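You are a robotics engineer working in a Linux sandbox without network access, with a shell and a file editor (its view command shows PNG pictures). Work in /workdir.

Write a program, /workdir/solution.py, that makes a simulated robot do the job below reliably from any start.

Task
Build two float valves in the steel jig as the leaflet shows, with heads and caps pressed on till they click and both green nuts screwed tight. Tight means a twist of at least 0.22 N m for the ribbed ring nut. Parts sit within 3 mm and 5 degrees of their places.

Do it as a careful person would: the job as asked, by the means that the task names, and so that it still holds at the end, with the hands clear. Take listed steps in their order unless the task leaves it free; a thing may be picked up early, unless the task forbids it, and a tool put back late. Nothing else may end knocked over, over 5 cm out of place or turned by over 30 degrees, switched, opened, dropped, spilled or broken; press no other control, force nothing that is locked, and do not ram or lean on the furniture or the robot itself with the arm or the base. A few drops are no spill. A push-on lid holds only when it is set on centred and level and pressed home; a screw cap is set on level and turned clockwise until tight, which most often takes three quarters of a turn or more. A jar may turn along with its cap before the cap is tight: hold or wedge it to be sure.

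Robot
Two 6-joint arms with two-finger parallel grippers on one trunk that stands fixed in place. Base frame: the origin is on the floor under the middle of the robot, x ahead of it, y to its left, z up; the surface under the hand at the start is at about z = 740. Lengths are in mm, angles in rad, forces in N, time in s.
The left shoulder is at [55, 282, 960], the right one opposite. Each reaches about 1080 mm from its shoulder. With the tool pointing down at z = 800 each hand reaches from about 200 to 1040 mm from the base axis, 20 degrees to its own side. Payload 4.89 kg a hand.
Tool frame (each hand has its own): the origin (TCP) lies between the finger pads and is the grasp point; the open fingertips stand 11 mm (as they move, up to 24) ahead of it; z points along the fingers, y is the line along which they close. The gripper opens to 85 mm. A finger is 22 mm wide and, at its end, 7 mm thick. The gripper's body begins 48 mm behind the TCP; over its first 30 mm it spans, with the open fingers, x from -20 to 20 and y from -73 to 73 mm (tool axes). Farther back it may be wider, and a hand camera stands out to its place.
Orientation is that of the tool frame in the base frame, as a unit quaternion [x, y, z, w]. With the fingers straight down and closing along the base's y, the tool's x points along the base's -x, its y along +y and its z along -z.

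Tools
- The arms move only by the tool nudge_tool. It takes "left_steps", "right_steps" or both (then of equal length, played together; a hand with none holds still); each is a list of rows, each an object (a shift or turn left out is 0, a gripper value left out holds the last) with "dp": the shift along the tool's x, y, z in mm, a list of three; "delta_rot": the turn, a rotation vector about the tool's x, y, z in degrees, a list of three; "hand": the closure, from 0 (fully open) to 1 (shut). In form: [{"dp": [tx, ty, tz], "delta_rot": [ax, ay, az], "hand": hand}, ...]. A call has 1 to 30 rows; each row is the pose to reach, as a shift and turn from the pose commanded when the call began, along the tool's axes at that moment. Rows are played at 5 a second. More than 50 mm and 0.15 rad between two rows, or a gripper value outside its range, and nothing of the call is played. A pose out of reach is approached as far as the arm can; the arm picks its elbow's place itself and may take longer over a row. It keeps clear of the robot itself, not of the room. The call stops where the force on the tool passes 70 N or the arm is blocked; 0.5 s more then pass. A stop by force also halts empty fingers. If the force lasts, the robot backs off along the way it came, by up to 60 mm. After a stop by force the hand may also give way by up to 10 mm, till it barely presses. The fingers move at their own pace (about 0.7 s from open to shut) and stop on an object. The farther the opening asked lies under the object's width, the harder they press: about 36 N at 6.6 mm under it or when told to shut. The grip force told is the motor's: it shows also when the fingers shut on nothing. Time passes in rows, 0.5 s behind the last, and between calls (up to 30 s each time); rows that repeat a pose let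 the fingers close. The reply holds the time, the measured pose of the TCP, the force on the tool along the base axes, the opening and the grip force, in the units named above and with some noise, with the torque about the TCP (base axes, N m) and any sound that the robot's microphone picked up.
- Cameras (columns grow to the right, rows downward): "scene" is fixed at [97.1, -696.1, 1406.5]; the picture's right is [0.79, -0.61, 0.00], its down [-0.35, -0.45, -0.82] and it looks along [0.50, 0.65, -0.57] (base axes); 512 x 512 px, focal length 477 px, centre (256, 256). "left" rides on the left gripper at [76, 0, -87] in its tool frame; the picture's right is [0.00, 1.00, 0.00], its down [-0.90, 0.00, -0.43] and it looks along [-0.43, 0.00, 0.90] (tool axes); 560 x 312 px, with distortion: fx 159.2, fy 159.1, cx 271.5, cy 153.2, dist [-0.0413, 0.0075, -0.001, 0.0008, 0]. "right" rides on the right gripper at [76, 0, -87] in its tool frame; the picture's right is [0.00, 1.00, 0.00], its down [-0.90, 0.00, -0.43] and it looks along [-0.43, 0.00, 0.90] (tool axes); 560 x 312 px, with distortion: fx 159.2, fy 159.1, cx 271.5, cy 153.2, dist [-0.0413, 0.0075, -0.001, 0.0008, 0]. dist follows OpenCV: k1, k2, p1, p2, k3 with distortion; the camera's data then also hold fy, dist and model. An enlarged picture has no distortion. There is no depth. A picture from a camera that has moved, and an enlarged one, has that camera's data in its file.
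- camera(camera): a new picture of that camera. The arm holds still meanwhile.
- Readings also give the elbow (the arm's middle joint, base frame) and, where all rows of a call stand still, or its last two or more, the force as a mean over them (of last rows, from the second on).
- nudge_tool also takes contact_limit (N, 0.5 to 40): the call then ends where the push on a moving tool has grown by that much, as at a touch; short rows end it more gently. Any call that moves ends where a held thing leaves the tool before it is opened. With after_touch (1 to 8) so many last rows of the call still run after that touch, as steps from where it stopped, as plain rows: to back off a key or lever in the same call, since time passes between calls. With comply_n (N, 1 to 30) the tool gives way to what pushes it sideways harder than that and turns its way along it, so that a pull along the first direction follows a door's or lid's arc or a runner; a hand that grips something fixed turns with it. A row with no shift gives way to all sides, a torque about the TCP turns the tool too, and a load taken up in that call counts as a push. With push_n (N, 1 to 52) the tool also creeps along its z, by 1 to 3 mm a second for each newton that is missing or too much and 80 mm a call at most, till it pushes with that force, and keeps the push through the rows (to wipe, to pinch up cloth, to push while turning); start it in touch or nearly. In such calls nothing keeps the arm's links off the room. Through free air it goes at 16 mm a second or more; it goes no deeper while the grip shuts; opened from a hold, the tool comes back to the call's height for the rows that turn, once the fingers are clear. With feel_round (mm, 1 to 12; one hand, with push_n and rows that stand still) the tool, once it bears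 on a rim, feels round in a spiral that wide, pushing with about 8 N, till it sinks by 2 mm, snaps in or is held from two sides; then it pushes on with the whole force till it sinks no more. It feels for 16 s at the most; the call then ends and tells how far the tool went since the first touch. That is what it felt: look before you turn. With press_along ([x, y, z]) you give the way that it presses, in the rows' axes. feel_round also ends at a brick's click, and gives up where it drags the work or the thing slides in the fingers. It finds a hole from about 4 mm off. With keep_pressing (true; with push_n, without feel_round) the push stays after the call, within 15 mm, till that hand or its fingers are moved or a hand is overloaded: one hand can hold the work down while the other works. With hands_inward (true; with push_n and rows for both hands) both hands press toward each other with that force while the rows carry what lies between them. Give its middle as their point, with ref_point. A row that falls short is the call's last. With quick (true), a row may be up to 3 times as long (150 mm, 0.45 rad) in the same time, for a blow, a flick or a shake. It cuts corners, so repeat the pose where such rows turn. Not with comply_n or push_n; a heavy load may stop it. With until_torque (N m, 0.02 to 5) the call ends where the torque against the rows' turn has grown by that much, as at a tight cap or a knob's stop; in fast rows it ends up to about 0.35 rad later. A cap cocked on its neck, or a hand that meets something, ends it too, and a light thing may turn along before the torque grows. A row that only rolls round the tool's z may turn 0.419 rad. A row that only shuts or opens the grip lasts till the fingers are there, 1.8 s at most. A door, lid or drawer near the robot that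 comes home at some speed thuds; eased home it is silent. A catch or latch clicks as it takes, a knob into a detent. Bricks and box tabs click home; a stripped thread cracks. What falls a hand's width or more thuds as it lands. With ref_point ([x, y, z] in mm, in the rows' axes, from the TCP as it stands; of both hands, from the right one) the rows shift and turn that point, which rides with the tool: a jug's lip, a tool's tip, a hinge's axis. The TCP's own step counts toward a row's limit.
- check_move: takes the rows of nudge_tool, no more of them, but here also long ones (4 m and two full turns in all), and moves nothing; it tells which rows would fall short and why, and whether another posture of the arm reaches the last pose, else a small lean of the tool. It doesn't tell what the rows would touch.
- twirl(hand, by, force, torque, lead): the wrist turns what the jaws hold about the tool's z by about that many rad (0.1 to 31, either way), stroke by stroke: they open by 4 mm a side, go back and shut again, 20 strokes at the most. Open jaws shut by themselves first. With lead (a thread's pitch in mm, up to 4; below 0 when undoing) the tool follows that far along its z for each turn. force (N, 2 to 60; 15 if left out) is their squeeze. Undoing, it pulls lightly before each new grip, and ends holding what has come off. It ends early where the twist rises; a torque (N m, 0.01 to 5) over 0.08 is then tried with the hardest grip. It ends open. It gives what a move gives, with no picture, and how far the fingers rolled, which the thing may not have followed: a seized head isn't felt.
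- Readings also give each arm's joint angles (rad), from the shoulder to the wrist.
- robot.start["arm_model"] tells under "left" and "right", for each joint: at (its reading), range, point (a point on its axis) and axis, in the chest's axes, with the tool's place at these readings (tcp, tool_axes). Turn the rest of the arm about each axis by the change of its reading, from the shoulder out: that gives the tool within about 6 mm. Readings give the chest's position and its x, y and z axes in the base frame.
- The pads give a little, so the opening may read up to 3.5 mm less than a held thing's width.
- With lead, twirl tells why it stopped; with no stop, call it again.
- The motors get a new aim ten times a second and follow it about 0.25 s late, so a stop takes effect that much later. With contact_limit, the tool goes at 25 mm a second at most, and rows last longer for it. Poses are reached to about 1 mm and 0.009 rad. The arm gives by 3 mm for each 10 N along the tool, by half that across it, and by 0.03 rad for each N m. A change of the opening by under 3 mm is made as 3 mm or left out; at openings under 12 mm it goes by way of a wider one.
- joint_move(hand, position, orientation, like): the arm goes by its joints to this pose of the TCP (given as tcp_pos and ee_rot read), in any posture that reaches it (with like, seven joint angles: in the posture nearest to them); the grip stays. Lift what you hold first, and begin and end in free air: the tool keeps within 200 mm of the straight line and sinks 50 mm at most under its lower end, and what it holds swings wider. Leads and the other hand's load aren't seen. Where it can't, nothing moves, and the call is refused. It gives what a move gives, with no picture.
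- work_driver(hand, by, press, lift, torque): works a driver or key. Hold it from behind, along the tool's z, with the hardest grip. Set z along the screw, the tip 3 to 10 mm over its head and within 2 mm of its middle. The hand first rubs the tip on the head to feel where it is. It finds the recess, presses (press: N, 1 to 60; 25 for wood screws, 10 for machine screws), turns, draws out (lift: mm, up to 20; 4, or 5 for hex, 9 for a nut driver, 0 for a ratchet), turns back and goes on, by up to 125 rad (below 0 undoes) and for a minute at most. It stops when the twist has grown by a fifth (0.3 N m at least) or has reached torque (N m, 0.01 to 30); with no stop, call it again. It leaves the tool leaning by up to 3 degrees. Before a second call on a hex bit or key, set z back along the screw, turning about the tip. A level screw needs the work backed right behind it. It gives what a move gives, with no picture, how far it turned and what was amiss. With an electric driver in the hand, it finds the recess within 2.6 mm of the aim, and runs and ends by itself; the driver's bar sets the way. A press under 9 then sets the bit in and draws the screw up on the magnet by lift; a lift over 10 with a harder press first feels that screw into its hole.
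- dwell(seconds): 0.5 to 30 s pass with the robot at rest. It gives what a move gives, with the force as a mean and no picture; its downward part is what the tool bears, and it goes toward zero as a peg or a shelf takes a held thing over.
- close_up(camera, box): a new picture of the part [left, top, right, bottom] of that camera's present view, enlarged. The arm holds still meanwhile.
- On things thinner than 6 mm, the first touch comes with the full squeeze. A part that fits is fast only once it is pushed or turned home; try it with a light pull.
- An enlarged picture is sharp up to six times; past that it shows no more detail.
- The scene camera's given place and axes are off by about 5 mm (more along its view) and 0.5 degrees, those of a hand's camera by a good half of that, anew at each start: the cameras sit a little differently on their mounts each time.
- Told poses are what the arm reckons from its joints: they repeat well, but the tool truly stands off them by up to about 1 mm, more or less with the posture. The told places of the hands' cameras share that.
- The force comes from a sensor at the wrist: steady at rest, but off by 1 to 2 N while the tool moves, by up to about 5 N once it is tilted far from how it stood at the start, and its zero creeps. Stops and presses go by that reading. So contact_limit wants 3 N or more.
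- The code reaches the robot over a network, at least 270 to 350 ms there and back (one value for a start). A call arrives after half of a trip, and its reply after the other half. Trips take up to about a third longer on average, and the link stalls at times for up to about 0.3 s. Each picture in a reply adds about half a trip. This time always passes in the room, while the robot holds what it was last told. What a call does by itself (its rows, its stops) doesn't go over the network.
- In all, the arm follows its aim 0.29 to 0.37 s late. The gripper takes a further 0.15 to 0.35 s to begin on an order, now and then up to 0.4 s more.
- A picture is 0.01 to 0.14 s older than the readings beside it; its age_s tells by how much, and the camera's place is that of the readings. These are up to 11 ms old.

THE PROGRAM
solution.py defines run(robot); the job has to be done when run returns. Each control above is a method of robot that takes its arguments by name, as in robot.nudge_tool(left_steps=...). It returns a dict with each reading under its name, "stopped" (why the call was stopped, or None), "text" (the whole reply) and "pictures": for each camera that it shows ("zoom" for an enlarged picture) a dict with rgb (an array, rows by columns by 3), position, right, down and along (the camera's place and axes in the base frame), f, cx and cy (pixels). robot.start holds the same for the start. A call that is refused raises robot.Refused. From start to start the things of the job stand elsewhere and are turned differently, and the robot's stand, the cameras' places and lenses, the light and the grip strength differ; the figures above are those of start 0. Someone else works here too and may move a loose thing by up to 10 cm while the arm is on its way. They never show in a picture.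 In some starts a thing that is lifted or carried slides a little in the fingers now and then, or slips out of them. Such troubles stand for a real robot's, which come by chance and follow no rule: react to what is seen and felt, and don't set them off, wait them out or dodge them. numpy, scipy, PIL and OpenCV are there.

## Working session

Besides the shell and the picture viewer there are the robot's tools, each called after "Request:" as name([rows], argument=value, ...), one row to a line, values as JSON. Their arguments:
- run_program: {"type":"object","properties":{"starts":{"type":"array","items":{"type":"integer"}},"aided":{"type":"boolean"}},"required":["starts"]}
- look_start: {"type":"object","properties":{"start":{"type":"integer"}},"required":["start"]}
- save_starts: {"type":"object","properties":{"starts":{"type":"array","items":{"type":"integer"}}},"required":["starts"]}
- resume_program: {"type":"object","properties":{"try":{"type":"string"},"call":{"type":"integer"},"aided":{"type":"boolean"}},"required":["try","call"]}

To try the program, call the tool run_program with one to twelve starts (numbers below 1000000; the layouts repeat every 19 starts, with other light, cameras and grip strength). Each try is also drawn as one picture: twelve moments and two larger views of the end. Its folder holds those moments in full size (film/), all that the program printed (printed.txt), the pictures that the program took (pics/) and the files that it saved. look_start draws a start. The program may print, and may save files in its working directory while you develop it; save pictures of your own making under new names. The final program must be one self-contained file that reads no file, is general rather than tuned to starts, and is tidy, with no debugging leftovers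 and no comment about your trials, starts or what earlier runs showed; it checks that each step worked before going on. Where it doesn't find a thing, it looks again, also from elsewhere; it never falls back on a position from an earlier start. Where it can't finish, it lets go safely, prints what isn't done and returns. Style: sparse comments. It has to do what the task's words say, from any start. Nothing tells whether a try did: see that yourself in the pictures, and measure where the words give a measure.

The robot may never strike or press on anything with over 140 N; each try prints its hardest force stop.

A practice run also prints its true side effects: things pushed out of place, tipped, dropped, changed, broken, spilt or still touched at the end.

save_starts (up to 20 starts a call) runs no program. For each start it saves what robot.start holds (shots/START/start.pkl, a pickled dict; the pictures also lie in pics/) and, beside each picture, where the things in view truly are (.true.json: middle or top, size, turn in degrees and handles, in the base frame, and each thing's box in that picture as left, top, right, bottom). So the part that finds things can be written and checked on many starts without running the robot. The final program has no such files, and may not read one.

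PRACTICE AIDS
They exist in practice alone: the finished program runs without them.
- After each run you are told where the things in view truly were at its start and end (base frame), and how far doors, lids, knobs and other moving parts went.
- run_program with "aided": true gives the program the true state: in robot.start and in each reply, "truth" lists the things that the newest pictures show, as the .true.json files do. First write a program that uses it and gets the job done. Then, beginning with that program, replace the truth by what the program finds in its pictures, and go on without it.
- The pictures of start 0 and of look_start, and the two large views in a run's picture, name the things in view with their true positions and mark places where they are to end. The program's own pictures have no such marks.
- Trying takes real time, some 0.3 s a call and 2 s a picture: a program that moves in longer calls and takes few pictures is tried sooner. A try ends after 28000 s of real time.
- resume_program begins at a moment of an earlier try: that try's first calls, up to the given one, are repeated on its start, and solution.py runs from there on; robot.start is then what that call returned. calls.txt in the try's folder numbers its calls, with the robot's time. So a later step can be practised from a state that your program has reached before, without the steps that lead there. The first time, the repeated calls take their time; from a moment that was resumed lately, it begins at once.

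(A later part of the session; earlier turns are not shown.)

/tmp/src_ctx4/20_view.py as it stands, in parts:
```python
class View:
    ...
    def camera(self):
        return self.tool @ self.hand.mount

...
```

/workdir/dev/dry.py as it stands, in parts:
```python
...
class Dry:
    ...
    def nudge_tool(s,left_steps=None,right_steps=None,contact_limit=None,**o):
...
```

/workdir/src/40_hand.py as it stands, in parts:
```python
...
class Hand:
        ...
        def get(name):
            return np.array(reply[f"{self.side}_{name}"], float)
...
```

```bash
cd /workdir && sed -n 215,450p src/60_job.py && cat dev/devlog.py dev/run.py dev/build.py dev/lg.sh
```

```text
        others = self.near(hand, mate)
        seen = fit(mate.copy(), views, others, reach=2.5, freedom=(1.5, 1.5, 0.2, 0.3, 0.3, 2))
        note_fit("mate", seen, views, others)
        note("mate", mate.top, seen.top)
        if seen.support > 0.35:
            mate.pose = seen.pose
        hover = self.upright(hand, np.r_[mate.top[:2], valve.top[2] + 5], yaw)
        self.travel(hand, hover.shifted(Z * 15))
        hand.move(hover, step=15)
        hand.settle(hover)

    def set_on(self, hand, valve, yaw):
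        """Lowers the held part onto a valve, as far as it goes lightly or the fingers can go."""
        shape, room = hand.held.shape, self.room(hand)
        for attempt in range(3):
            self.aim_at(hand, valve, yaw)
            hover, seat = hand.aim, SEATS[shape][0]
            drop = next(z for z in np.arange(-2, 99.0)
                        if room.gap(hover.shifted(Z * (seat + z - hand.load.pose.p[2])), hand.width + 4) > 1.2 or z > 90)
            goal = hover.shifted(Z * (seat + drop - hand.load.pose.p[2]))
            enough = seat + max(SHORT.get(shape, 0), drop + 3, 2.5)
            hand.feel(goal, 10, 4)
            if hand.load.pose.p[2] > enough and attempt:
                hand.play([hand.aim] * 2, push_n=8, feel_round=4)
                hand.feel(Pose([*hand.aim.p[:2], goal.p[2]], hand.aim.R), 10, 4)
            note("set on", shape.name, valve.name, "bottom", hand.load.pose.p, "seat", seat, "drop", drop, hand.force)
            if hand.load.pose.p[2] <= enough and (shape is not TUBE or self.find_flats(hand)):
                return
            hand.move(Pose([*hand.aim.p[:2], hover.p[2] + 15], hand.aim.R), step=15)
        raise Trouble(f"the {shape.name} doesn't go onto the {valve.name} valve")

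    def find_flats(self, hand):
        """Turns the tube under a light push till its hexagon sinks into the socket."""
        for _ in range(3):
            if hand.load.pose.p[2] > SEATS[TUBE][0] + 2.5:
                free = hand.force[2]
                hand.play([hand.aim.shifted(-Z * 2.5)] * 3)
                for _ in range(14):
                    note("flats", hand.load.pose.p[2], hand.force[2] - free)
                    if hand.force[2] - free < 3:
                        break
                    hand.play([hand.aim.turned(turn(Z, 5), hand.load.top)] * 2)
                else:
                    return False
                hand.feel(hand.aim.shifted(-Z * 10), 8, 2)
        return hand.load.pose.p[2] <= SEATS[TUBE][0] + 2.5

    def press(self, hand, valve):
        """Presses the held part till it clicks, at need once more with the shut fingertips."""
        top = hand.load.top
        for force in (25, 38):
            if "snap" not in hand.sounds:
                hand.feel(hand.aim.shifted(-Z * 28), force, 1)
        self.let_go(hand, valve)
        if "snap" not in hand.sounds:
            hand.move(Pose(top + Z * (tip_ahead(0) + 6), hand.aim.R), opening=0, step=5)
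            hand.feel(hand.aim.shifted(-Z * 35), 40, 1)
            hand.move(hand.aim.shifted(Z * 60), step=15)
        return "snap" in hand.sounds

    def screw(self, hand, valve):
        """Screws the nut tight while the other hand keeps the head from turning; undoes it if it jams."""
        helper, head = self.other(hand), valve.parts[HEAD]
        hold = Pose([*head.top[:2], 926] - 7 * self.jig.R[:, 1], self.jig.R @ turn(Y, -80) @ DOWN).back(9.6)
        rolled, tight = 0, False
        self.travel(helper, hold.back(70), 70)
        helper.settle(hold.back(70))
        if not helper.feel(hold, 8, 10) and helper.close_on(56):
            hand.held = None
            while not tight and rolled < 40:
                by, tight = hand.twirl(12, TIGHT)
                rolled += max(by, 1)
                note("twirl", by, tight, hand.pose.p, hand.torque * 100, helper.opening)
            tight = tight and rolled > 11
            if not tight:
                hand.twirl(-min(rolled + 4, 25), 1)
        helper.jaws(70)
        helper.move(hold.back(70), step=15)
        self.park(helper)
        self.let_go(hand, valve)
        return tight

    def let_go(self, hand, valve):
        hand.release(max(hand.opening, hand.grip.width + 3.5))
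        hand.move(Pose([*hand.aim.p[:2], max(valve.top[2] + 50, hand.aim.p[2] + 45)], hand.aim.R), step=15)

    def fasten(self, hand, valve):
        """Makes the part fast in its own way, lets go of it and tells whether it holds."""
        if hand.held.shape in (HEAD, CAP):
            return self.press(hand, valve)
        if hand.held.shape is NUT:
            return self.screw(hand, valve)
        self.let_go(hand, valve)
        return True

    def inspect(self, hand, valve, thing):
        """Looks for a loose part on a valve, moves it to where it is seen and tells whether that is its seat."""
        seat, mate = SEATS[thing.shape][0], valve.parts[SEATS[thing.shape][1]]
        above = Pose([*mate.top[:2], max(valve.top[2], thing.top[2]) + 55], DOWN)
        rises, views = np.outer(np.arange(0, max(thing.pose.p[2] - seat, 0) + 6), Z), []
        for shifts in (STEREO, STEREO[2:]):
            seated = thing.stood_on([*mate.top[:2], seat])
            views += self.look_round(hand, seated, above, shifts, 2, 60)
            others = [other for other in self.near(hand, seated) if other is not thing]
            free = fit(slide(seated.copy(), views, rises, others), views, others, 4, (3, 3, 4, 8, 8, 20))
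            fit(seated, views, others, reach=2.5, freedom=(2, 2, 0.15, 0.3, 0.3, 10))
            note_fit("inspect", seated, views, others)
            note("inspect", thing.shape.name, valve.name, seated.pose.p - [*mate.top[:2], seat], seated.support, "free", free.middle - seated.middle, free.tilt, free.support)
            if seated.support > max(0.35, free.support - 0.1) and norm(seated.top[:2] - mate.top[:2]) < 3.5:
                thing.pose = seated.stood_on([*seated.top[:2], seat]).pose
                return True
        if free.support < 0.4:
            self.loose.remove(thing)
            raise Lost(f"the {thing.shape.name} isn't on the {valve.name} valve", valve.top)
        thing.pose = free.pose
        return False

    def read_spout(self, hand, valve):
        """Measures how far a valve's spout is turned from its way."""
        head, views = valve.parts[HEAD], []
        for yaw in (90, 0, -90):
            above = Pose([*head.top[:2], valve.top[2] + 45], down(yaw))
            views += self.look_round(hand, head, above, [(15, 35, 0), (15, -35, 0)] + STEREO, 2, 62)
            others = self.near(hand, head)
            turns = [Thing(HEAD, Pose(head.pose.p, turn(Z, roll))) for roll in np.arange(0, 360, 4)]
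            scores = np.array([plainness(guess, views, others, 0.45) for guess in turns])
            seen = fit(turns[scores.argmax()], views, others, reach=1.5, freedom=(1, 1, 0.3, 0.3, 0.3, 10))
            rival = scores[np.abs(wrap(4 * (np.arange(90) - scores.argmax()))) > 15].max()
            note_fit("spout", seen, views, others)
            note("spout", valve.name, self.spout_error(seen), "lead", scores.max() - rival)
            if scores.max() > rival + 10:
                head.pose = seen.stood_on([*seen.top[:2], SEATS[HEAD][0]]).pose
                return self.spout_error(head)
        raise Trouble(f"the spout of the {valve.name} valve isn't seen")

    def aim_spout(self, valve):
        """Swivels a valve's head from above till its spout points to the right, as in the leaflet."""
        hand, knob = self.hand_at(valve.top), valve.parts.get(NUT, valve.parts[HEAD])
        grip = hand.grip = grips(knob.shape)[0]
        self.park(self.other(hand))
        for _ in range(5):
            error = self.read_spout(hand, valve)
            if abs(error) < 1.8:
                return
            point = np.r_[valve.parts[HEAD].top[:2], knob.pose.p[2] + grip.pose.p[2]]
            start = Pose(point, down(error / 2))
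            self.travel(hand, start.back(50), grip.opening)
            hand.settle(start.back(50))
            if not hand.feel(start, 8, 10) and hand.close_on(grip.width):
                rows = hand.route([Pose(point, down(-error / 2))], 10, 4)[0]
                hand.play(rows + rows[-1:] * 2, until_torque=0.2)
                note("swivel", error, hand.torque * 100, hand.force)
            self.let_go(hand, valve)
        raise Trouble(f"the spout of the {valve.name} valve doesn't stay in its direction")

    def add(self, shape):
        """Adds one part to a valve that lacks it."""
        hand = self.hold_by_top(shape)
        valve, yaw = self.choose_valve(hand)
        hand.sounds.clear()
        try:
            self.set_on(hand, valve, yaw)
            thing = hand.load
            fast = self.fasten(hand, valve)
        except Slipped as slip:
            if not valve.is_under(slip.thing):
                raise
            thing, fast = slip.thing, shape not in SHORT
            self.let_go(hand, valve)
        self.loose.append(thing)
        seated = self.inspect(hand, valve, thing)
        if not fast or not seated and shape not in (HEAD, NUT, CAP):
            raise Trouble(f"the {shape.name} doesn't sit right on the {valve.name} valve")
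        self.loose.remove(thing)
        valve.parts[shape] = thing
        self.failed.clear()

    def persist(self, step, *arguments):
        """Does a step; after a trouble it looks round or takes a new hold, and tries again."""
        trouble = None
        for attempt in range(6):
            note_state(self)
            try:
                for hand in self.hands:
                    if hand.held and attempt and attempt % 2 == 0:
                        self.set_down(hand)
                if isinstance(trouble, Lost):
                    self.search(trouble.place)
                return step(*arguments)
            except Trouble as error:
                note("TROUBLE", error)
                trouble = error
        raise trouble

    def build(self):
        if not self.jig:
            self.learn_jig()
            self.persist(self.survey)
        for shape in PARTS:
            while not all(shape in valve.parts for valve in self.valves):
                self.persist(self.add, shape)
            if shape in (HEAD, CAP):
                for valve in self.valves:
                    self.persist(self.aim_spout, valve)

    def clear_away(self):
        for hand in self.hands:
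            if hand.held:
                self.set_down(hand)
        for hand in self.hands:
            self.park(hand)


def run(robot):
    job = Job(robot)
    try:
        job.build()
        print("Both valves are built.")
    except Trouble as trouble:
        print(f"The job isn't done: {trouble}.")
        for valve in job.valves:
            lacking = [shape.name for shape in PARTS if shape not in valve.parts]
            print(f"The {valve.name} valve lacks: {', '.join(lacking) or 'no part'}.")
    try:
        if job.valves:
            job.persist(job.clear_away)
    except Trouble as trouble:
        print(f"The hands aren't clear: {trouble}.")


import pickle, sys, time, traceback, os
np.set_printoptions(precision=1, suppress=True, linewidth=250, legacy='1.25')
_LOG = open('log.txt', 'w', buffering=1)
_FITS, _VIEWS, _N = [], [], dict(calls=0, clock=0)
_SHAPES = {s.name: s for s in (*PARTS, SOCKET)} | {'plate': PLATE, 'leaflet': LEAFLET, 'sockets': SOCKETS} | {f'holder{i}': s for i, s in enumerate(HOLDERS)}
def _pack(t):
    name = next((k for k, s in _SHAPES.items() if s is t.shape), None)
    return (name or 'gripper%d' % round(2 * t.shape.centres[0][1] - 7), t.pose.p, t.pose.R)
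def _unpack(t):
    return Thing(_SHAPES[t[0]], Pose(t[1], t[2]))
def note(*words):
    print(f"[{_N['calls']} {_N['clock']:.0f}s]", *(round(float(w), 2) if isinstance(w, (float, np.floating)) else w for w in words), file=_LOG)
def note_view(view, picture):
    view.index = len(_VIEWS)
    _VIEWS.append(dict(call=_N['calls'], side=view.hand.side, opening=view.opening, shift=view.hand.shift, hand=view.hand,
                       pic={k: v for k, v in picture.items() if k != 'rgb'}))
def note_fit(tag, thing, views, others):
    note('  fit', len(_FITS), tag, thing.shape.name, thing.middle, 'tilt', thing.tilt, 'support', thing.support, 'latest', thing.latest)
    _FITS.append(dict(tag=tag, thing=_pack(thing), views=[v.index for v in views], others=[_pack(o) for o in others], support=thing.support))
def note_reply(hand, reply):
    _N['clock'] = reply['clock']
    if reply.get('stopped') or reply.get('heard'):
        note('    reply', hand.side, hand.pose.p, 'F', hand.force, 'open', hand.opening, (reply['stopped'] or '')[:110], reply.get('heard') or '')
def note_state(job):
    hands = [dict(mount=(h.mount.p, h.mount.R), balance=h.balance, bias=h.bias, shift=h.shift, aim=(h.aim.p, h.aim.R), width=h.width,
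                  held=h.held and _pack(h.held), grip=h.grip and tuple(h.grip._replace(pose=(h.grip.pose.p, h.grip.pose.R)))) for h in job.hands]
    state = dict(hands=hands, jig=(job.jig.p, job.jig.R), fixed=[_pack(t) for t in job.fixed], loose=[_pack(t) for t in job.loose],
                 valves=[(v.name, [_pack(t) for t in v.parts.values()]) for v in job.valves], start=_N['start'])
    note('STATE')
    _N.setdefault('states', {})[_N['calls']] = state
class _Counted:
    def __init__(self, robot):
        self._robot, self.Refused, self.start = robot, robot.Refused, robot.start
    def __getattr__(self, name):
        def call(**kw):
            reply = getattr(self._robot, name)(**kw)
            _N['calls'] += 1
            return reply
        return call
def _restore(job, state):
    for h, s in zip(job.hands, state['hands']):
        h.mount, h.balance, h.bias, h.shift, h.width = Pose(*s['mount']), s['balance'], s['bias'], s['shift'], s['width']
        h.read(h.robot.start)
        h.aim = Pose(*s['aim'])
        h.held = s['held'] and _unpack(s['held'])
        h.grip = s['grip'] and Grip(*s['grip'])._replace(pose=Pose(*s['grip'][3]))
    job.jig, job.fixed, job.loose = Pose(*state['jig']), [_unpack(t) for t in state['fixed']], [_unpack(t) for t in state['loose']]
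    job.leaflet = job.fixed[0]
    for name, parts in state['valves']:
        parts = [_unpack(t) for t in parts]
        job.valves.append(Valve(name, parts[0]))
        job.valves[-1].parts = {t.shape: t for t in parts}
_run = run
def run(robot):
    robot = _Counted(robot)
    keys = ('arm_model', 'chest position', 'chest axes', 'pictures')
    if RESUME:
        state = pickle.load(open(f'/workdir/runs/{RESUME[0]}/log.pkl', 'rb'))['states'][RESUME[1]]
        robot.start = dict(robot.start, **state['start'])
        _N['calls'] = RESUME[1]
        init = Job.__init__
        def restored(self, robot):
            init(self, robot)
            _restore(self, state)
        Job.__init__ = restored
    _N['start'] = {k: robot.start[k] for k in keys}
    _N['start']['pictures'] = {s: {k: v for k, v in p.items() if k != 'rgb'} for s, p in robot.start['pictures'].items()}
    t0, t1 = time.process_time(), time.time()
    try:
        _run(robot)
    except Exception as e:
        note(traceback.format_exc())
        print('ERR', repr(e))
    finally:
        import resource; note('END cpu', time.process_time() - t0, 'real', time.time() - t1, 'MB', resource.getrusage(resource.RUSAGE_SELF).ru_maxrss // 1024)
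        for v in _VIEWS:
            hand = v.pop('hand')
            v.update(mount=(hand.mount.p, hand.mount.R), balance=hand.balance)
        pickle.dump(dict(fits=_FITS, views=_VIEWS, states=_N.get('states')), open('log.pkl', 'wb'))
exec(open('/workdir/dev/lib.py').read())
ALLSH={s.name:s for s in (*PARTS,SOCKET)}|{'plate':PLATE,'leaflet':LEAFLET,'sockets':SOCKETS}|{f'holder{i}':s for i,s in enumerate(HOLDERS)}
def unpack(t): return Thing(gripper(int(t[0][7:])) if t[0].startswith('gripper') else ALLSH[t[0]],Pose(t[1],t[2]))
class Run:
    def __init__(s,name):
        s.dir=glob.glob(f'/workdir/runs/{name}*')[0]; s.name=s.dir.split('/')[-1]; s.L=pickle.load(open(s.dir+'/log.pkl','rb')); s.fits=s.L['fits']
        s.pics=sorted(glob.glob(s.dir+'/pics/*_zoom.png'),key=lambda f:int(f.split('/')[-1].split('_')[0]))[-len(s.L['views']):]
    def view(s,i):
        d=s.L['views'][i]; h=FakeHand(d['side']); h.mount=Pose(*d['mount']); h.balance=d['balance']; h.shift=d['shift']; h.opening=d['opening']
        v=View(dict(d['pic'],rgb=np.array(Image.open(s.pics[i]).convert('RGB'))),h); v.call=d['call']; return v
    def calls(s,a,b): return [s.view(i) for i,d in enumerate(s.L['views']) if a<=d['call']<=b]
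    def fit(s,i):
        f=s.fits[i]; return unpack(f['thing']),[s.view(j) for j in f['views']],[unpack(o) for o in f['others']]
    def ids(s,tag=None,name=None): return [i for i,f in enumerate(s.fits) if tag in(None,f['tag']) and name in(None,f['thing'][0])]
    def tiles(s,i,plain=False,zoom=1):
        t,V,O=s.fit(i); return [overlay(v,[] if plain else [t],O,zoom=zoom,text=f"{s.name} {i} {s.fits[i]['tag']} c{v.call}") for v in V]
    def show(s,ids,cols=4,**k): montage([x for i in ids for x in s.tiles(i,**k)],cols)
    def state(s,call=None):
        S=s.L['states']; return S[max(k for k in S if call is None or k<=call)]
"""python dev/build.py [final | RUN CALL]"""
import glob, re, sys
src = ''.join(open(f).read() for f in sorted(glob.glob('/workdir/src/*.py')))
if sys.argv[1:] == ['final']:
    src = ''.join(l for l in src.splitlines(True) if not re.match(r'\s*note(_\w+)?\(', l))
else:
    src += '\nRESUME = %r\n' % ((sys.argv[1], int(sys.argv[2])) if sys.argv[1:] else None,) + open('/workdir/dev/devlog.py').read()
compile(src, 'solution.py', 'exec')
open('/workdir/solution.py', 'w').write(src)
awk -F'[][ ]' -v a=$2 -v b=$3 '$2>=a && $2<=b' /workdir/runs/$1/log.txt | grep -v "STATE\|rated$4" | sed 's/array//g; s/  */ /g' | cut -c1-${W:-190}
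```

```bash
cd /workdir && W=260 bash dev/lg.sh 025_start5 835 870 && sed -n 845,858p runs/025_start5/calls.txt | cut -c1-600; ls runs/025_start5 runs/025_start5/film
```

```text
[836 1632s] fit 107 take cap [ 625.5 -305.6 754.9] tilt 0.49 support 0.72 latest 0.62
[838 1637s] way right [([ 626., -306., 982.]), ([ 703., -25., 1036.])]
[840 1641s] way right [([ 703., -75., 1036.])]
[843 1644s] fit 108 hold cap [ 702.6 -76.2 1017.1] tilt 0.82 support 0.63 latest 0.63
[843 1644s] in hand [-0.4 -0. 27.4] [-0.1 -0.4 27.1] 1.03
[843 1644s] fit 109 mate insert [660. -50.3 969.6] tilt 0.22 support 0.73 latest 0.69
[843 1644s] mate [658.5 -49.9 983. ] [660. -50.3 983.1]
[843 1644s] way right [([ 660., -50., 1030.])]
[850 1656s] set on cap right bottom [660. -50.3 973.1] seat 971 drop -2.0 [ 0.3 -0.3 8.2]
[851 1662s] reply right [661.4 -49.9 991.4] F [1.3 0. 3.8] open 28.4 stopped in row 23 (right hand): the force on the tool changed by as much as was asked; the commanded pose now snap
[853 1666s] way right [([ 680., -5., 1044.])]
[855 1668s] way right [([ 680., -95., 1044.])]
[857 1670s] fit 110 inspect cap [660. -51.2 979. ] tilt 0.0 support 0.14 latest 0.19
[857 1670s] inspect cap right [ 0. -0.8 0. ] 0.14 free [-1. 2.3 6.5] 5.5 0.15
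[857 1670s] way right [([ 660., -50., 1044.])]
[859 1672s] way right [([ 635., -15., 1054.])]
[860 1674s] reply right [ 633.9 -15.5 1053.4] F [ 0.6 -0.7 0.6] open 60.4 thud
[861 1674s] fit 111 inspect cap [659.8 -50.7 979. ] tilt 0.01 support 0.09 latest 0.02
[861 1674s] inspect cap right [-0.2 -0.4 -0. ] 0.09 free [-0.7 1.9 6.4] 4.73 0.12
[861 1674s] TROUBLE the cap isn't on the right valve
[861 1674s] way right [([ 600., -160., 1010.])]
[863 1677s] way right [([ 600., 60., 1010.])]
[865 1680s] way right [([ 600., 60., 1045.]), ([ 660., -50., 1045.]), ([ 660., -50., 1010.])]
[867 1684s] way right [([ 730., 60., 1010.])]
[869 1686s] way right [([ 730., -160., 1010.])]
845 1648.0 s nudge_tool
846 1649.7 s nudge_tool
847 1651.3 s nudge_tool
848 1652.8 s nudge_tool
849 1654.4 s nudge_tool
850 1656.3 s nudge_tool
851 1661.8 s nudge_tool
852 1663.5 s nudge_tool
853 1665.7 s nudge_tool
854 1667.5 s nudge_tool
855 1667.8 s close_up
856 1669.8 s nudge_tool
857 1670.2 s close_up
858 1672.2 s nudge_tool
runs/025_start5:
calls.txt
film
film.png
log.pkl
log.txt
pics
printed.txt
solution.py

runs/025_start5/film:
00_0s.png
01_48s.png
02_95s.png
03_221s.png
04_340s.png
05_530s.png
06_730s.png
07_898s.png
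08_1110s.png
09_1555s.png
10_1918s.png
11_2256s.png
```

```bash
cd /workdir && for r in 025_start17 025_start3 025_start8 024_start13; do echo $r; grep -n "set on cap" -A5 runs/$r/log.txt | sed 's/array//g; s/  */ /g' | cut -c1-220; done
```

```text
025_start17
490:[767 1465s] set on cap left bottom [658.7 70. 972.5] seat 971 drop -2.0 [ 0.4 -0.1 7.5]
491-[768 1470s] reply left [660.6 69.4 991.2] F [ 0.4 -0.3 1.7] open 28.5 stopped in row 24 (left hand): the force on the tool changed by as much as was asked; the commanded pose now l snap
492-[770 1474s] way left [([ 679., 115., 1044.])]
493-[772 1476s] way left [([ 679., 25., 1044.])]
494-[774 1478s] fit 105 inspect cap [660.4 69.8 979. ] tilt 0.03 support 0.41 latest 0.37
495-[774 1478s] inspect cap left [1.7 0. 0. ] 0.41 free [0.1 0. 0.3] 3.32 0.43
--
512:[800 1521s] set on cap right bottom [659.6 -50.9 972.7] seat 971 drop -2.0 [-1.3 -0.3 9.4]
513-[801 1526s] reply right [661. -50. 991.8] F [-0.9 0.6 2.7] open 28.8 stopped in row 23 (right hand): the force on the tool changed by as much as was asked; the commanded pose now snap
514-[803 1530s] way right [([ 679., -6., 1044.])]
515-[805 1532s] way right [([ 679., -96., 1044.])]
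516-[807 1534s] fit 110 inspect cap [659.7 -50.3 979. ] tilt 0.03 support 0.5 latest 0.46
517-[807 1534s] inspect cap right [ 0.4 1.1 -0. ] 0.5 free [-0.1 0.1 0.1] 1.37 0.5
025_start3
596:[941 1797s] set on cap left bottom [610.9 20.8 972.8] seat 971 drop -2.0 [-1. -0.3 7.8]
597-[942 1803s] reply left [612.4 20.6 991.8] F [-0.3 -0.8 2.8] open 28.9 stopped in row 22 (left hand): the force on the tool changed by as much as was asked; the commanded pose now l snap
598-[944 1806s] way left [([ 631., 66., 1044.])]
599-[946 1808s] way left [([ 631., -24., 1044.])]
600-[948 1810s] fit 114 inspect cap [611.8 21.1 979. ] tilt 0.02 support 0.54 latest 0.52
601-[948 1810s] inspect cap left [1.2 0.3 0. ] 0.54 free [0.2 0.1 0.1] 5.46 0.48
--
618:[976 1857s] set on cap right bottom [609.4 -98.8 972.7] seat 971 drop -2.0 [-0.7 -0.1 8.5]
619-[977 1862s] reply right [611.1 -98.9 991.1] F [-0.3 0.3 1.8] open 28.9 stopped in row 23 (right hand): the force on the tool changed by as much as was asked; the commanded pose now snap
620-[979 1866s] way right [([ 630., -54., 1044.])]
621-[981 1868s] way right [([ 630., -144., 1044.])]
622-[983 1870s] fit 119 inspect cap [611.5 -98.7 979.1] tilt 0.04 support 0.55 latest 0.54
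623-[983 1870s] inspect cap right [2. 0.2 0.1] 0.55 free [-0.1 -0. 0.3] 1.19 0.56
025_start8
541:[834 1624s] set on cap left bottom [658.5 -31.3 973. ] seat 971 drop -2.0 [-0.6 0.9 8.7]
542-[835 1630s] reply left [659.7 -30.6 991.2] F [0.2 1.1 2.4] open 28.8 stopped in row 24 (left hand): the force on the tool changed by as much as was asked; the commanded pose now l snap
543-[837 1633s] way left [([ 678., 14., 1044.])]
544-[839 1635s] way left [([ 678., -76., 1044.])]
545-[841 1638s] fit 100 inspect cap [659.4 -30.3 979.1] tilt 0.02 support 0.43 latest 0.36
546-[841 1638s] inspect cap left [1. 0.7 0.1] 0.43 free [-0.2 0.2 0.7] 2.44 0.46
--
563:[866 1681s] set on cap right bottom [ 659.2 -151.8 972.6] seat 971 drop -2.0 [-2.2 1.1 10.6]
564-[867 1686s] reply right [ 661.7 -151.7 991.5] F [-1.4 1. 4.6] open 28.8 stopped in row 24 (right hand): the force on the tool changed by as much as was asked; the commanded pose now snap
565-[869 1690s] way right [([ 679., -107., 1044.])]
566-[871 1692s] way right [([ 679., -197., 1044.])]
567-[873 1694s] fit 105 inspect cap [ 659.8 -151. 979.1] tilt 0.03 support 0.44 latest 0.43
568-[873 1694s] inspect cap right [0.7 1. 0.1] 0.44 free [-0.2 0. 0.5] 1.21 0.46
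024_start13
528:[783 1433s] set on cap left bottom [710.4 20.3 972.7] seat 971 drop -2.0 [-1.2 0.7 9.2]
529-[784 1439s] reply left [711.8 20.4 991.3] F [-1.5 1.1 3.9] open 28.8 stopped in row 25 (left hand): the force on the tool changed by as much as was asked; the commanded pose now l snap
530-[786 1442s] way left [([ 730., 65., 1042.])]
531-[788 1444s] way left [([ 730., -25., 1042.])]
532-[790 1446s] fit 98 inspect cap [711.4 20.8 979.5] tilt 0.84 support 0.56 latest 0.55
533-[790 1446s] inspect cap left [1.4 0.7 0.5] 0.84 0.56
--
736:[1119 2087s] set on cap right bottom [ 710.7 -101.1 973.1] seat 971 drop -2.0 [-0.3 -0.3 7.5]
737-[1120 2092s] reply right [ 711. -100.3 991.9] F [0.6 0.5 3.3] open 28.5 stopped in row 23 (right hand): the force on the tool changed by as much as was asked; the commanded pose now snap
738-[1122 2096s] way right [([ 730., -56., 1042.])]
739-[1124 2098s] way right [([ 730., -146., 1042.])]
740-[1126 2100s] fit 153 inspect cap [ 712. -100. 978.9] tilt 1.19 support 0.56 latest 0.52
741-[1126 2100s] inspect cap right [ 1.9 1.1 -0.1] 1.19 0.56
```

```bash
cd /workdir && cp solution.py dev/last_dev_solution.py && cat > solution.py <<'EOF'
import numpy as np
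np.set_printoptions(precision=1, suppress=True, linewidth=200)
def run(robot):
    def say(tag, r):
        print(tag, np.array(r['right_tcp_pos']), 'F', np.array(r['right_wrist_force']), 'open', r['right_opening'], 'sq', r['right_gripper_force'], r.get('stopped'), r.get('heard'))
    def pics():
        robot.close_up(camera='right', box=[221, 70, 321, 170])
    say('start', robot.start)
    h = 1 - 32.3 / 85
    say('open', robot.nudge_tool(right_steps=[{'hand': h}] * 2))
    pics()
    say('up', robot.nudge_tool(right_steps=[{'dp': [0, 0, -14]}, {'dp': [0, 0, -28]}, {'dp': [0, 0, -42]}, {'dp': [0, 0, -42]}]))
    pics()
    robot.camera(camera='scene')
    robot.close_up(camera='scene', box=[200, 120, 360, 280])
    say('dwell', robot.dwell(seconds=1))
EOF
```

```text
(no output)
```

Request:
resume_program(try="025_start5", call=851)

```text
start 5: the program ran to its end; ended at 1670 s after 7 calls; force stops 0; side effects: iv hood2 is still touched; picture: runs/026_start5/film.png
truly, at the start (base frame, mm): riser tube middle [800.0, 398.0, 831.0], turned -147.0 degrees; height collar middle [654.0, 301.0, 758.0], turned 104.0 degrees; float guard middle [768.0, 288.0, 764.0], turned -90.0 degrees; ring float middle [803.0, 192.0, 771.0], turned -72.0 degrees; inlet filter middle [522.0, 222.0, 748.0], turned -78.0 degrees; rubber diaphragm middle [590.0, 436.0, 747.0], turned 66.0 degrees; pilot insert middle [595.0, 316.0, 759.0], turned -90.0 degrees; riser tube middle [807.0, -174.0, 831.0], turned -3.0 degrees; height collar middle [681.0, -215.0, 758.0], turned 0.0 degrees; float guard middle [821.0, -267.0, 762.0], turned 37.0 degrees; ring float middle [802.0, -378.0, 771.0], turned 74.0 degrees; inlet filter middle [629.0, -416.0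, 748.0], turned -176.0 degrees; rubber diaphragm middle [595.0, -172.0, 759.0], turned -90.0 degrees; pilot insert middle [595.0, -234.0, 759.0], turned -90.0 degrees; spout head middle [666.0, 151.0, 765.0], turned 90.0 degrees; ribbed ring nut middle [656.0, 380.0, 754.0], turned -16.0 degrees
truly, at the end (base frame, mm): riser tube middle [660.0, 70.0, 842.0], turned -151.0 degrees; height collar middle [660.0, 70.0, 818.0], turned 102.0 degrees; float guard middle [660.0, 69.0, 848.0], turned -90.0 degrees; ring float middle [660.0, 70.0, 859.0], turned -73.0 degrees; inlet filter middle [661.0, -52.0, 952.0], turned 76.0 degrees; rubber diaphragm middle [660.0, 70.0, 959.0], turned 70.0 degrees; pilot insert middle [661.0, 69.0, 970.0], turned -91.0 degrees; riser tube middle [660.0, -48.0, 877.0], turned 28.0 degrees; height collar middle [660.0, -47.0, 853.0], turned -7.0 degrees; float guard middle [661.0, -48.0, 882.0], turned 37.0 degrees; ring float middle [660.0, -48.0, 894.0], turned 74.0 degrees; inlet filter middle [660.0, 70.0, 917.0], turned -39.0 degrees; rubber diaphragm middle [663.0, -52.0, 994.0], turned -97.0 degrees; pilot insert middle [663.0, -53.0, 1004.0], turned -95.0 degrees; spout head middle [660.0, 63.0, 935.0], turned -92.0 degrees; ribbed ring nut middle [661.0, 69.0, 960.0], turned -28.0 degrees
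start [662.6 -50.8 991.5] F [1.3 0.  3.8] open 28.4 sq 44.3 stopped in row 23 (right hand): the force on the tool changed by as much as was asked; the commanded pose now lies on the row's line, as far along as the tool got snap
open [661.2 -51.7 991.2] F [0.7 0.  4. ] open 32.5 sq 0.3 None None
up [ 661.7  -51.8 1033. ] F [ 0.5 -0.6 -0.3] open 32.5 sq 0.2 None None
dwell [ 661.7  -51.8 1032.8] F [ 0.6 -0.3  0. ] open 32.5 sq 0.1 None None
```

```bash
cd /workdir && ls runs/026_start5/pics | tail; python - <<'EOF'
from PIL import Image
import glob
fs=sorted(glob.glob('/workdir/runs/026_start5/pics/*.png'))[-4:]
print(fs)
ims=[Image.open(f).convert('RGB') for f in fs]
print([i.size for i in ims])
W=Image.new('RGB',(1400,1300))
W.paste(ims[0].resize((ims[0].width*2,ims[0].height*2)),(0,0)); W.paste(ims[1].resize((ims[1].width*2,ims[1].height*2)),(700,0)); W.paste(ims[2],(0,700)); W.paste(ims[3],(700,700))
W.save('/tmp/a.png')
EOF
```

```text
919_zoom.json
919_zoom.png
921_zoom.json
921_zoom.png
922_scene.json
922_scene.png
923_zoom.json
923_zoom.png
['/workdir/runs/026_start5/pics/919_zoom.png', '/workdir/runs/026_start5/pics/921_zoom.png', '/workdir/runs/026_start5/pics/922_scene.png', '/workdir/runs/026_start5/pics/923_zoom.png']
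[(560, 312), (560, 312), (512, 512), (512, 512)]
```

View /tmp/a.png

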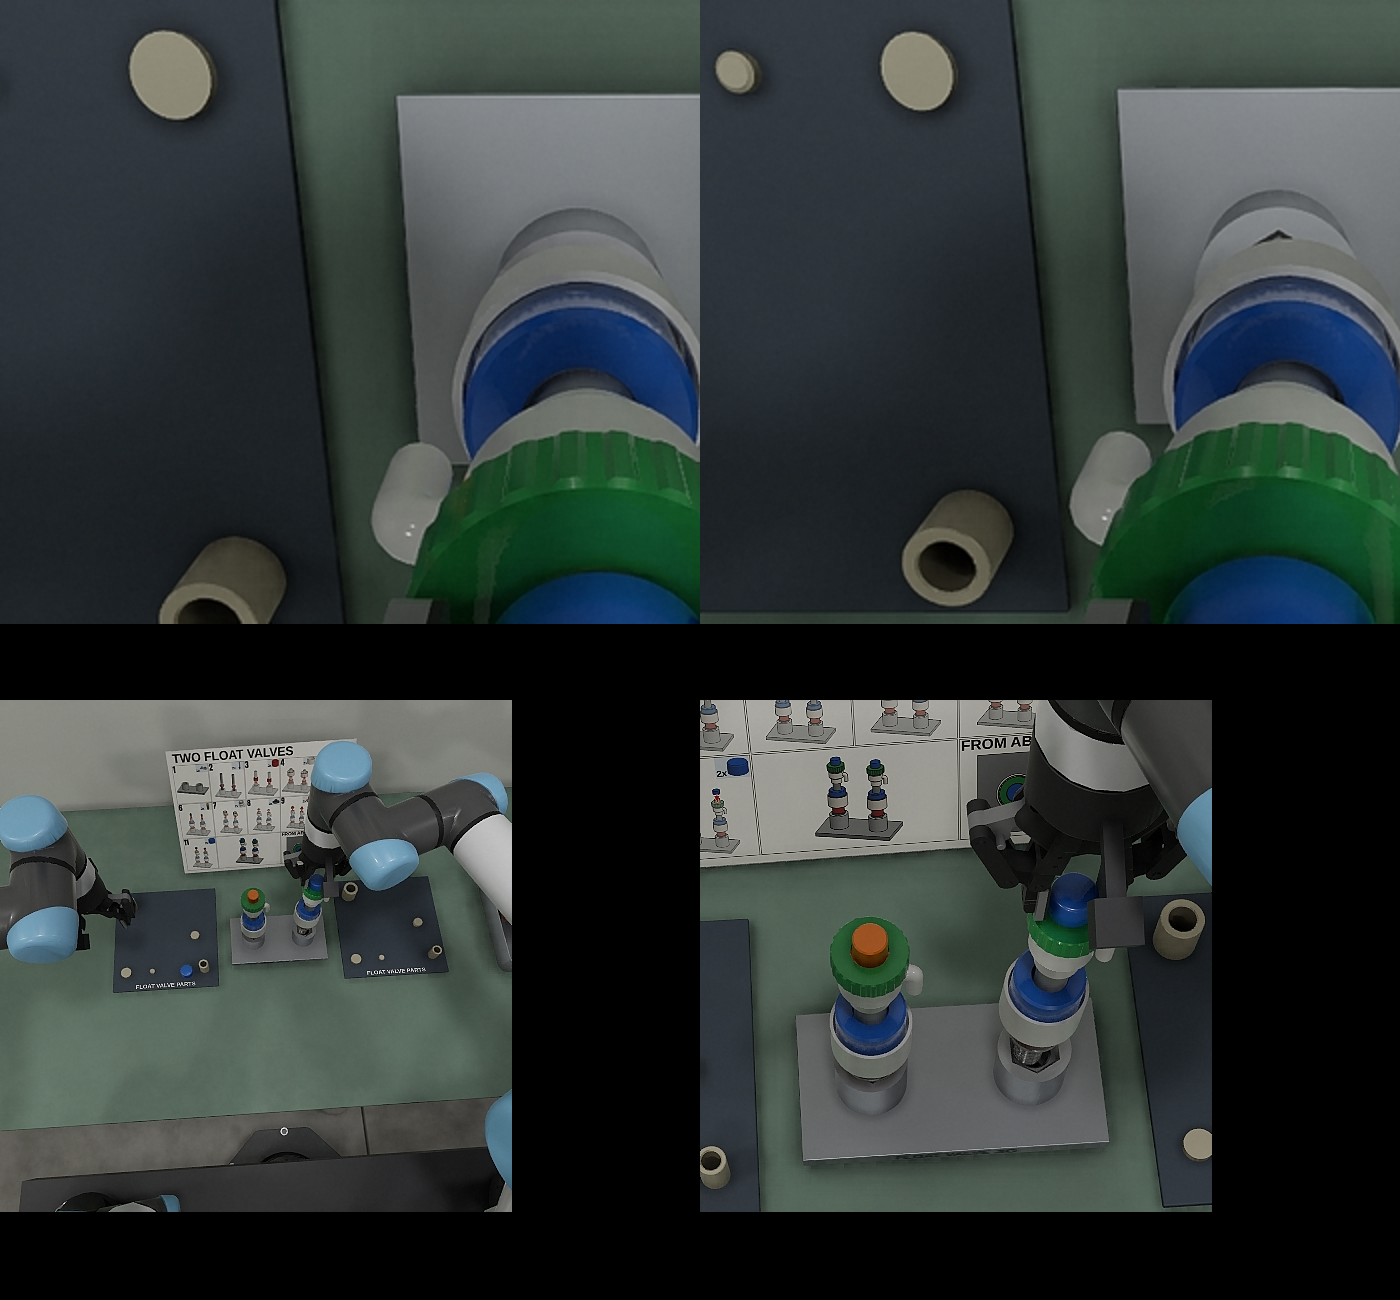

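```bash
cd /workdir && cat > solution.py <<'EOF'
import numpy as np
np.set_printoptions(precision=1, suppress=True, linewidth=200)
def run(robot):
    def say(tag, r):
        print(tag, np.array(r['right_tcp_pos']), 'F', np.array(r['right_wrist_force']), 'open', r['right_opening'], 'sq', r['right_gripper_force'], r.get('stopped'), r.get('heard'))
    def pics():
        robot.close_up(camera='right', box=[201, 140, 341, 250])
    say('start', robot.start)
    pics()
    say('open', robot.nudge_tool(right_steps=[{'hand': 1 - 32.3 / 85}] * 2))
    pics()
    say('open', robot.nudge_tool(right_steps=[{'hand': 1 - 42 / 85}] * 2))
    pics()
    say('up', robot.nudge_tool(right_steps=[{'dp': [0, 0, -14]}, {'dp': [0, 0, -28]}, {'dp': [0, 0, -42]}, {'dp': [0, 0, -42]}]))
    pics()
    say('dwell', robot.dwell(seconds=1))
EOF
```

```text
(no output)
```

Request:
resume_program(try="025_start5", call=851)

```text
start 5: the program ran to its end; ended at 1671 s after 8 calls; force stops 0; side effects: none; picture: runs/027_start5/film.png
truly, at the start (base frame, mm): riser tube middle [800.0, 398.0, 831.0], turned -147.0 degrees; height collar middle [654.0, 301.0, 758.0], turned 104.0 degrees; float guard middle [768.0, 288.0, 764.0], turned -90.0 degrees; ring float middle [803.0, 192.0, 771.0], turned -72.0 degrees; inlet filter middle [522.0, 222.0, 748.0], turned -78.0 degrees; rubber diaphragm middle [590.0, 436.0, 747.0], turned 66.0 degrees; pilot insert middle [595.0, 316.0, 759.0], turned -90.0 degrees; riser tube middle [807.0, -174.0, 831.0], turned -3.0 degrees; height collar middle [681.0, -215.0, 758.0], turned 0.0 degrees; float guard middle [821.0, -267.0, 762.0], turned 37.0 degrees; ring float middle [802.0, -378.0, 771.0], turned 74.0 degrees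; inlet filter middle [629.0, -416.0, 748.0], turned -176.0 degrees; rubber diaphragm middle [595.0, -172.0, 759.0], turned -90.0 degrees; pilot insert middle [595.0, -234.0, 759.0], turned -90.0 degrees; spout head middle [666.0, 151.0, 765.0], turned 90.0 degrees; ribbed ring nut middle [656.0, 380.0, 754.0], turned -16.0 degrees
truly, at the end (base frame, mm): riser tube middle [660.0, 70.0, 842.0], turned -151.0 degrees; height collar middle [660.0, 70.0, 818.0], turned 102.0 degrees; float guard middle [660.0, 69.0, 848.0], turned -90.0 degrees; ring float middle [660.0, 70.0, 859.0], turned -73.0 degrees; pilot insert middle [661.0, 69.0, 970.0], turned -91.0 degrees; riser tube middle [660.0, -50.0, 842.0], turned 28.0 degrees; height collar middle [660.0, -49.0, 818.0], turned -6.0 degrees; float guard middle [661.0, -50.0, 848.0], turned 36.0 degrees; ring float middle [661.0, -50.0, 859.0], turned 73.0 degrees; pilot insert middle [663.0, -50.0, 969.0], turned -95.0 degrees; spout head middle [660.0, 63.0, 935.0], turned -92.0 degrees; ribbed ring nut middle [661.0, 69.0, 960.0], turned -28.0 degrees; dust cap middle [589.0, 232.0, 754.0], turned 0.0 degrees; spout head middle [661.0, -57.0, 935.0], turned -94.0 degrees; ribbed ring nut middle [662.0, -50.0, 960.0], turned 53.0 degrees; dust cap middle [663.0, -50.0, 979.0], turned -14.0 degrees
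start [662.6 -50.8 991.5] F [1.3 0.  3.8] open 28.4 sq 44.3 stopped in row 23 (right hand): the force on the tool changed by as much as was asked; the commanded pose now lies on the row's line, as far along as the tool got snap
open [661.2 -51.5 991.1] F [0.5 0.1 3.7] open 32.5 sq 0.5 None None
open [661.1 -51.5 991. ] F [ 0.9 -0.4  0.6] open 42.3 sq 0.0 None None
up [ 661.5  -51.2 1032.7] F [ 0.3 -0.4 -0.2] open 42.3 sq 0.1 None None
dwell [ 661.6  -51.2 1032.5] F [ 0.9 -0.1 -0.3] open 42.3 sq 0.1 None None
```

```bash
cd /workdir && python - <<'EOF'
from PIL import Image
import glob
fs=sorted(glob.glob('/workdir/runs/027_start5/pics/*.png'))[-4:]
ims=[Image.open(f).convert('RGB') for f in fs]
W=Image.new('RGB',(1120,624))
for i,im in enumerate(ims): W.paste(im,(560*(i%2),312*(i//2)))
W.save('/tmp/a.png')
EOF
```

```text
(no output)
```

View /tmp/a.png

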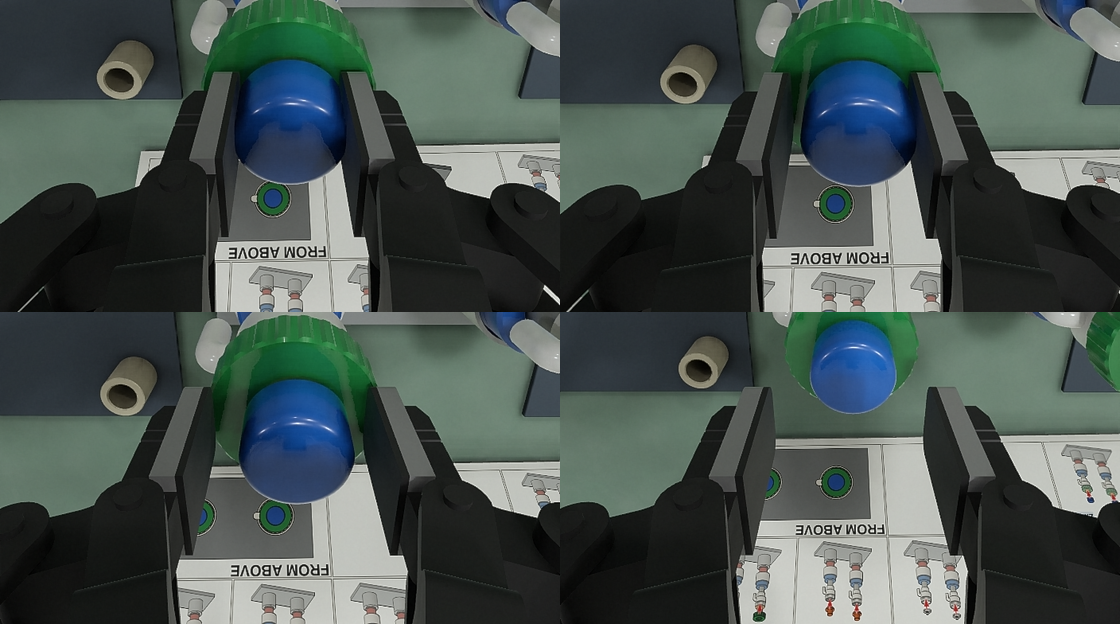

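```bash
cd /workdir && cat > solution.py <<'EOF'
import numpy as np
np.set_printoptions(precision=1, suppress=True, linewidth=200)
def run(robot):
    def say(tag, r):
        print(tag, np.array(r['right_tcp_pos']), 'F', np.array(r['right_wrist_force']), 'open', r['right_opening'])
    def truth():
        r = robot.camera(camera='scene')
        T = r['truth']
        T = T if isinstance(T, list) else [t for v in T.values() for t in v]
        if not hasattr(truth, 'done'):
            truth.done = 1
            print(T[0])
        print('   ', [(t['name'].split()[-1], [round(v, 1) for v in t['middle'][:2]]) for t in T if 'middle' in t and abs(t['middle'][1] + 50) < 15 and abs(t['middle'][0] - 660) < 15])
    truth()
    for dx, dy in ((2, 0), (3, 0), (-3, 3), (0, -3)):
        say('move', robot.nudge_tool(right_steps=[{'dp': [dx, dy, 0]}] * 3))
        truth()
        say('open', robot.nudge_tool(right_steps=[{'hand': 1 - 42 / 85}] * 2))
        truth()
        say('shut', robot.nudge_tool(right_steps=[{'hand': 1 - 17 / 85}] * 2))
EOF
```

```text
(no output)
```

Request:
resume_program(try="025_start5", call=851, aided=true)

```text
start 5: the program ran to its end; ended at 1688 s after 21 calls; force stops 0; side effects: iv hood2 is still touched; picture: runs/028_start5/film.png
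truly, at the start (base frame, mm): riser tube middle [800.0, 398.0, 831.0], turned -147.0 degrees; height collar middle [654.0, 301.0, 758.0], turned 104.0 degrees; float guard middle [768.0, 288.0, 764.0], turned -90.0 degrees; ring float middle [803.0, 192.0, 771.0], turned -72.0 degrees; inlet filter middle [522.0, 222.0, 748.0], turned -78.0 degrees; rubber diaphragm middle [590.0, 436.0, 747.0], turned 66.0 degrees; pilot insert middle [595.0, 316.0, 759.0], turned -90.0 degrees; riser tube middle [807.0, -174.0, 831.0], turned -3.0 degrees; height collar middle [681.0, -215.0, 758.0], turned 0.0 degrees; float guard middle [821.0, -267.0, 762.0], turned 37.0 degrees; ring float middle [802.0, -378.0, 771.0], turned 74.0 degrees; inlet filter middle [629.0, -416.0, 748.0], turned -176.0 degrees; rubber diaphragm middle [595.0, -172.0, 759.0], turned -90.0 degrees; pilot insert middle [595.0, -234.0, 759.0], turned -90.0 degrees; spout head middle [666.0, 151.0, 765.0], turned 90.0 degrees; ribbed ring nut middle [656.0, 380.0, 754.0], turned -16.0 degrees
truly, at the end (base frame, mm): riser tube middle [660.0, 70.0, 842.0], turned -151.0 degrees; height collar middle [660.0, 70.0, 818.0], turned 102.0 degrees; float guard middle [660.0, 69.0, 848.0], turned -90.0 degrees; ring float middle [660.0, 70.0, 859.0], turned -73.0 degrees; pilot insert middle [661.0, 69.0, 970.0], turned -91.0 degrees; riser tube middle [660.0, -50.0, 842.0], turned 29.0 degrees; height collar middle [660.0, -49.0, 818.0], turned -5.0 degrees; float guard middle [661.0, -50.0, 848.0], turned 37.0 degrees; ring float middle [661.0, -51.0, 859.0], turned 74.0 degrees; pilot insert middle [662.0, -51.0, 970.0], turned -94.0 degrees; spout head middle [660.0, 63.0, 935.0], turned -92.0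 degrees; ribbed ring nut middle [660.0, 69.0, 960.0], turned -28.0 degrees; dust cap middle [589.0, 232.0, 754.0], turned 0.0 degrees; spout head middle [660.0, -58.0, 935.0], turned -92.0 degrees; ribbed ring nut middle [661.0, -51.0, 960.0], turned 54.0 degrees; dust cap middle [662.0, -51.0, 979.0], turned -13.0 degrees
{'name': 'riser tube', 'centre': [660.0, 70.0, 842.0], 'size': [40.0, 40.0, 170.0], 'yaw': -151.0, 'tilt': 0, 'foot_top_z': [757.0, 927.0]}
    []
move [659.5 -51.4 992. ] F [1.5 0.6 3.2] open 28.4
    []
open [658.9 -51.3 990.8] F [ 0.5 -0.6  0.8] open 42.3
    []
shut [659.2 -51.3 992.2] F [ 0.6 -0.5  2.9] open 28.4
move [656.7 -51.4 992.3] F [1.5 0.  2.9] open 28.4
    []
open [656.4 -51.6 990.6] F [ 0.3 -0.7  0.7] open 42.3
    []
shut [656.4 -51.3 991.9] F [-0.1 -0.3  2.9] open 28.4
move [659.1 -49.  992.1] F [-1.  -1.7  4.5] open 28.4
    []
open [659.  -49.1 992.1] F [0.4 0.  0.2] open 42.3
    []
shut [659.  -49.2 992.2] F [ 0.2 -0.4  0.1] open 28.4
move [658.8 -51.1 992.1] F [-0.1 -0.1  3. ] open 28.4
    []
open [659.2 -51.2 991. ] F [ 0.3 -0.2  0.4] open 42.3
    []
shut [659.2 -50.9 991.7] F [0.5 0.3 2.5] open 28.4
```

```bash
cd /workdir && sed -i "s/'middle'/'centre'/g; s/\[round(v, 1) for v in t\['centre'\]\[:2\]\])/round(t['centre'][0] - 660, 1), round(t['centre'][1] + 50, 1), t['tilt'])/" solution.py && sed -i "s/print(T\[0\])/pass/" solution.py && grep -n "centre" solution.py
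```

```text
13:        print('   ', [(t['name'].split()[-1], round(t['centre'][0] - 660, 1), round(t['centre'][1] + 50, 1), t['tilt']) for t in T if 'centre' in t and abs(t['centre'][1] + 50) < 15 and abs(t['centre'][0] - 660) < 15])
```

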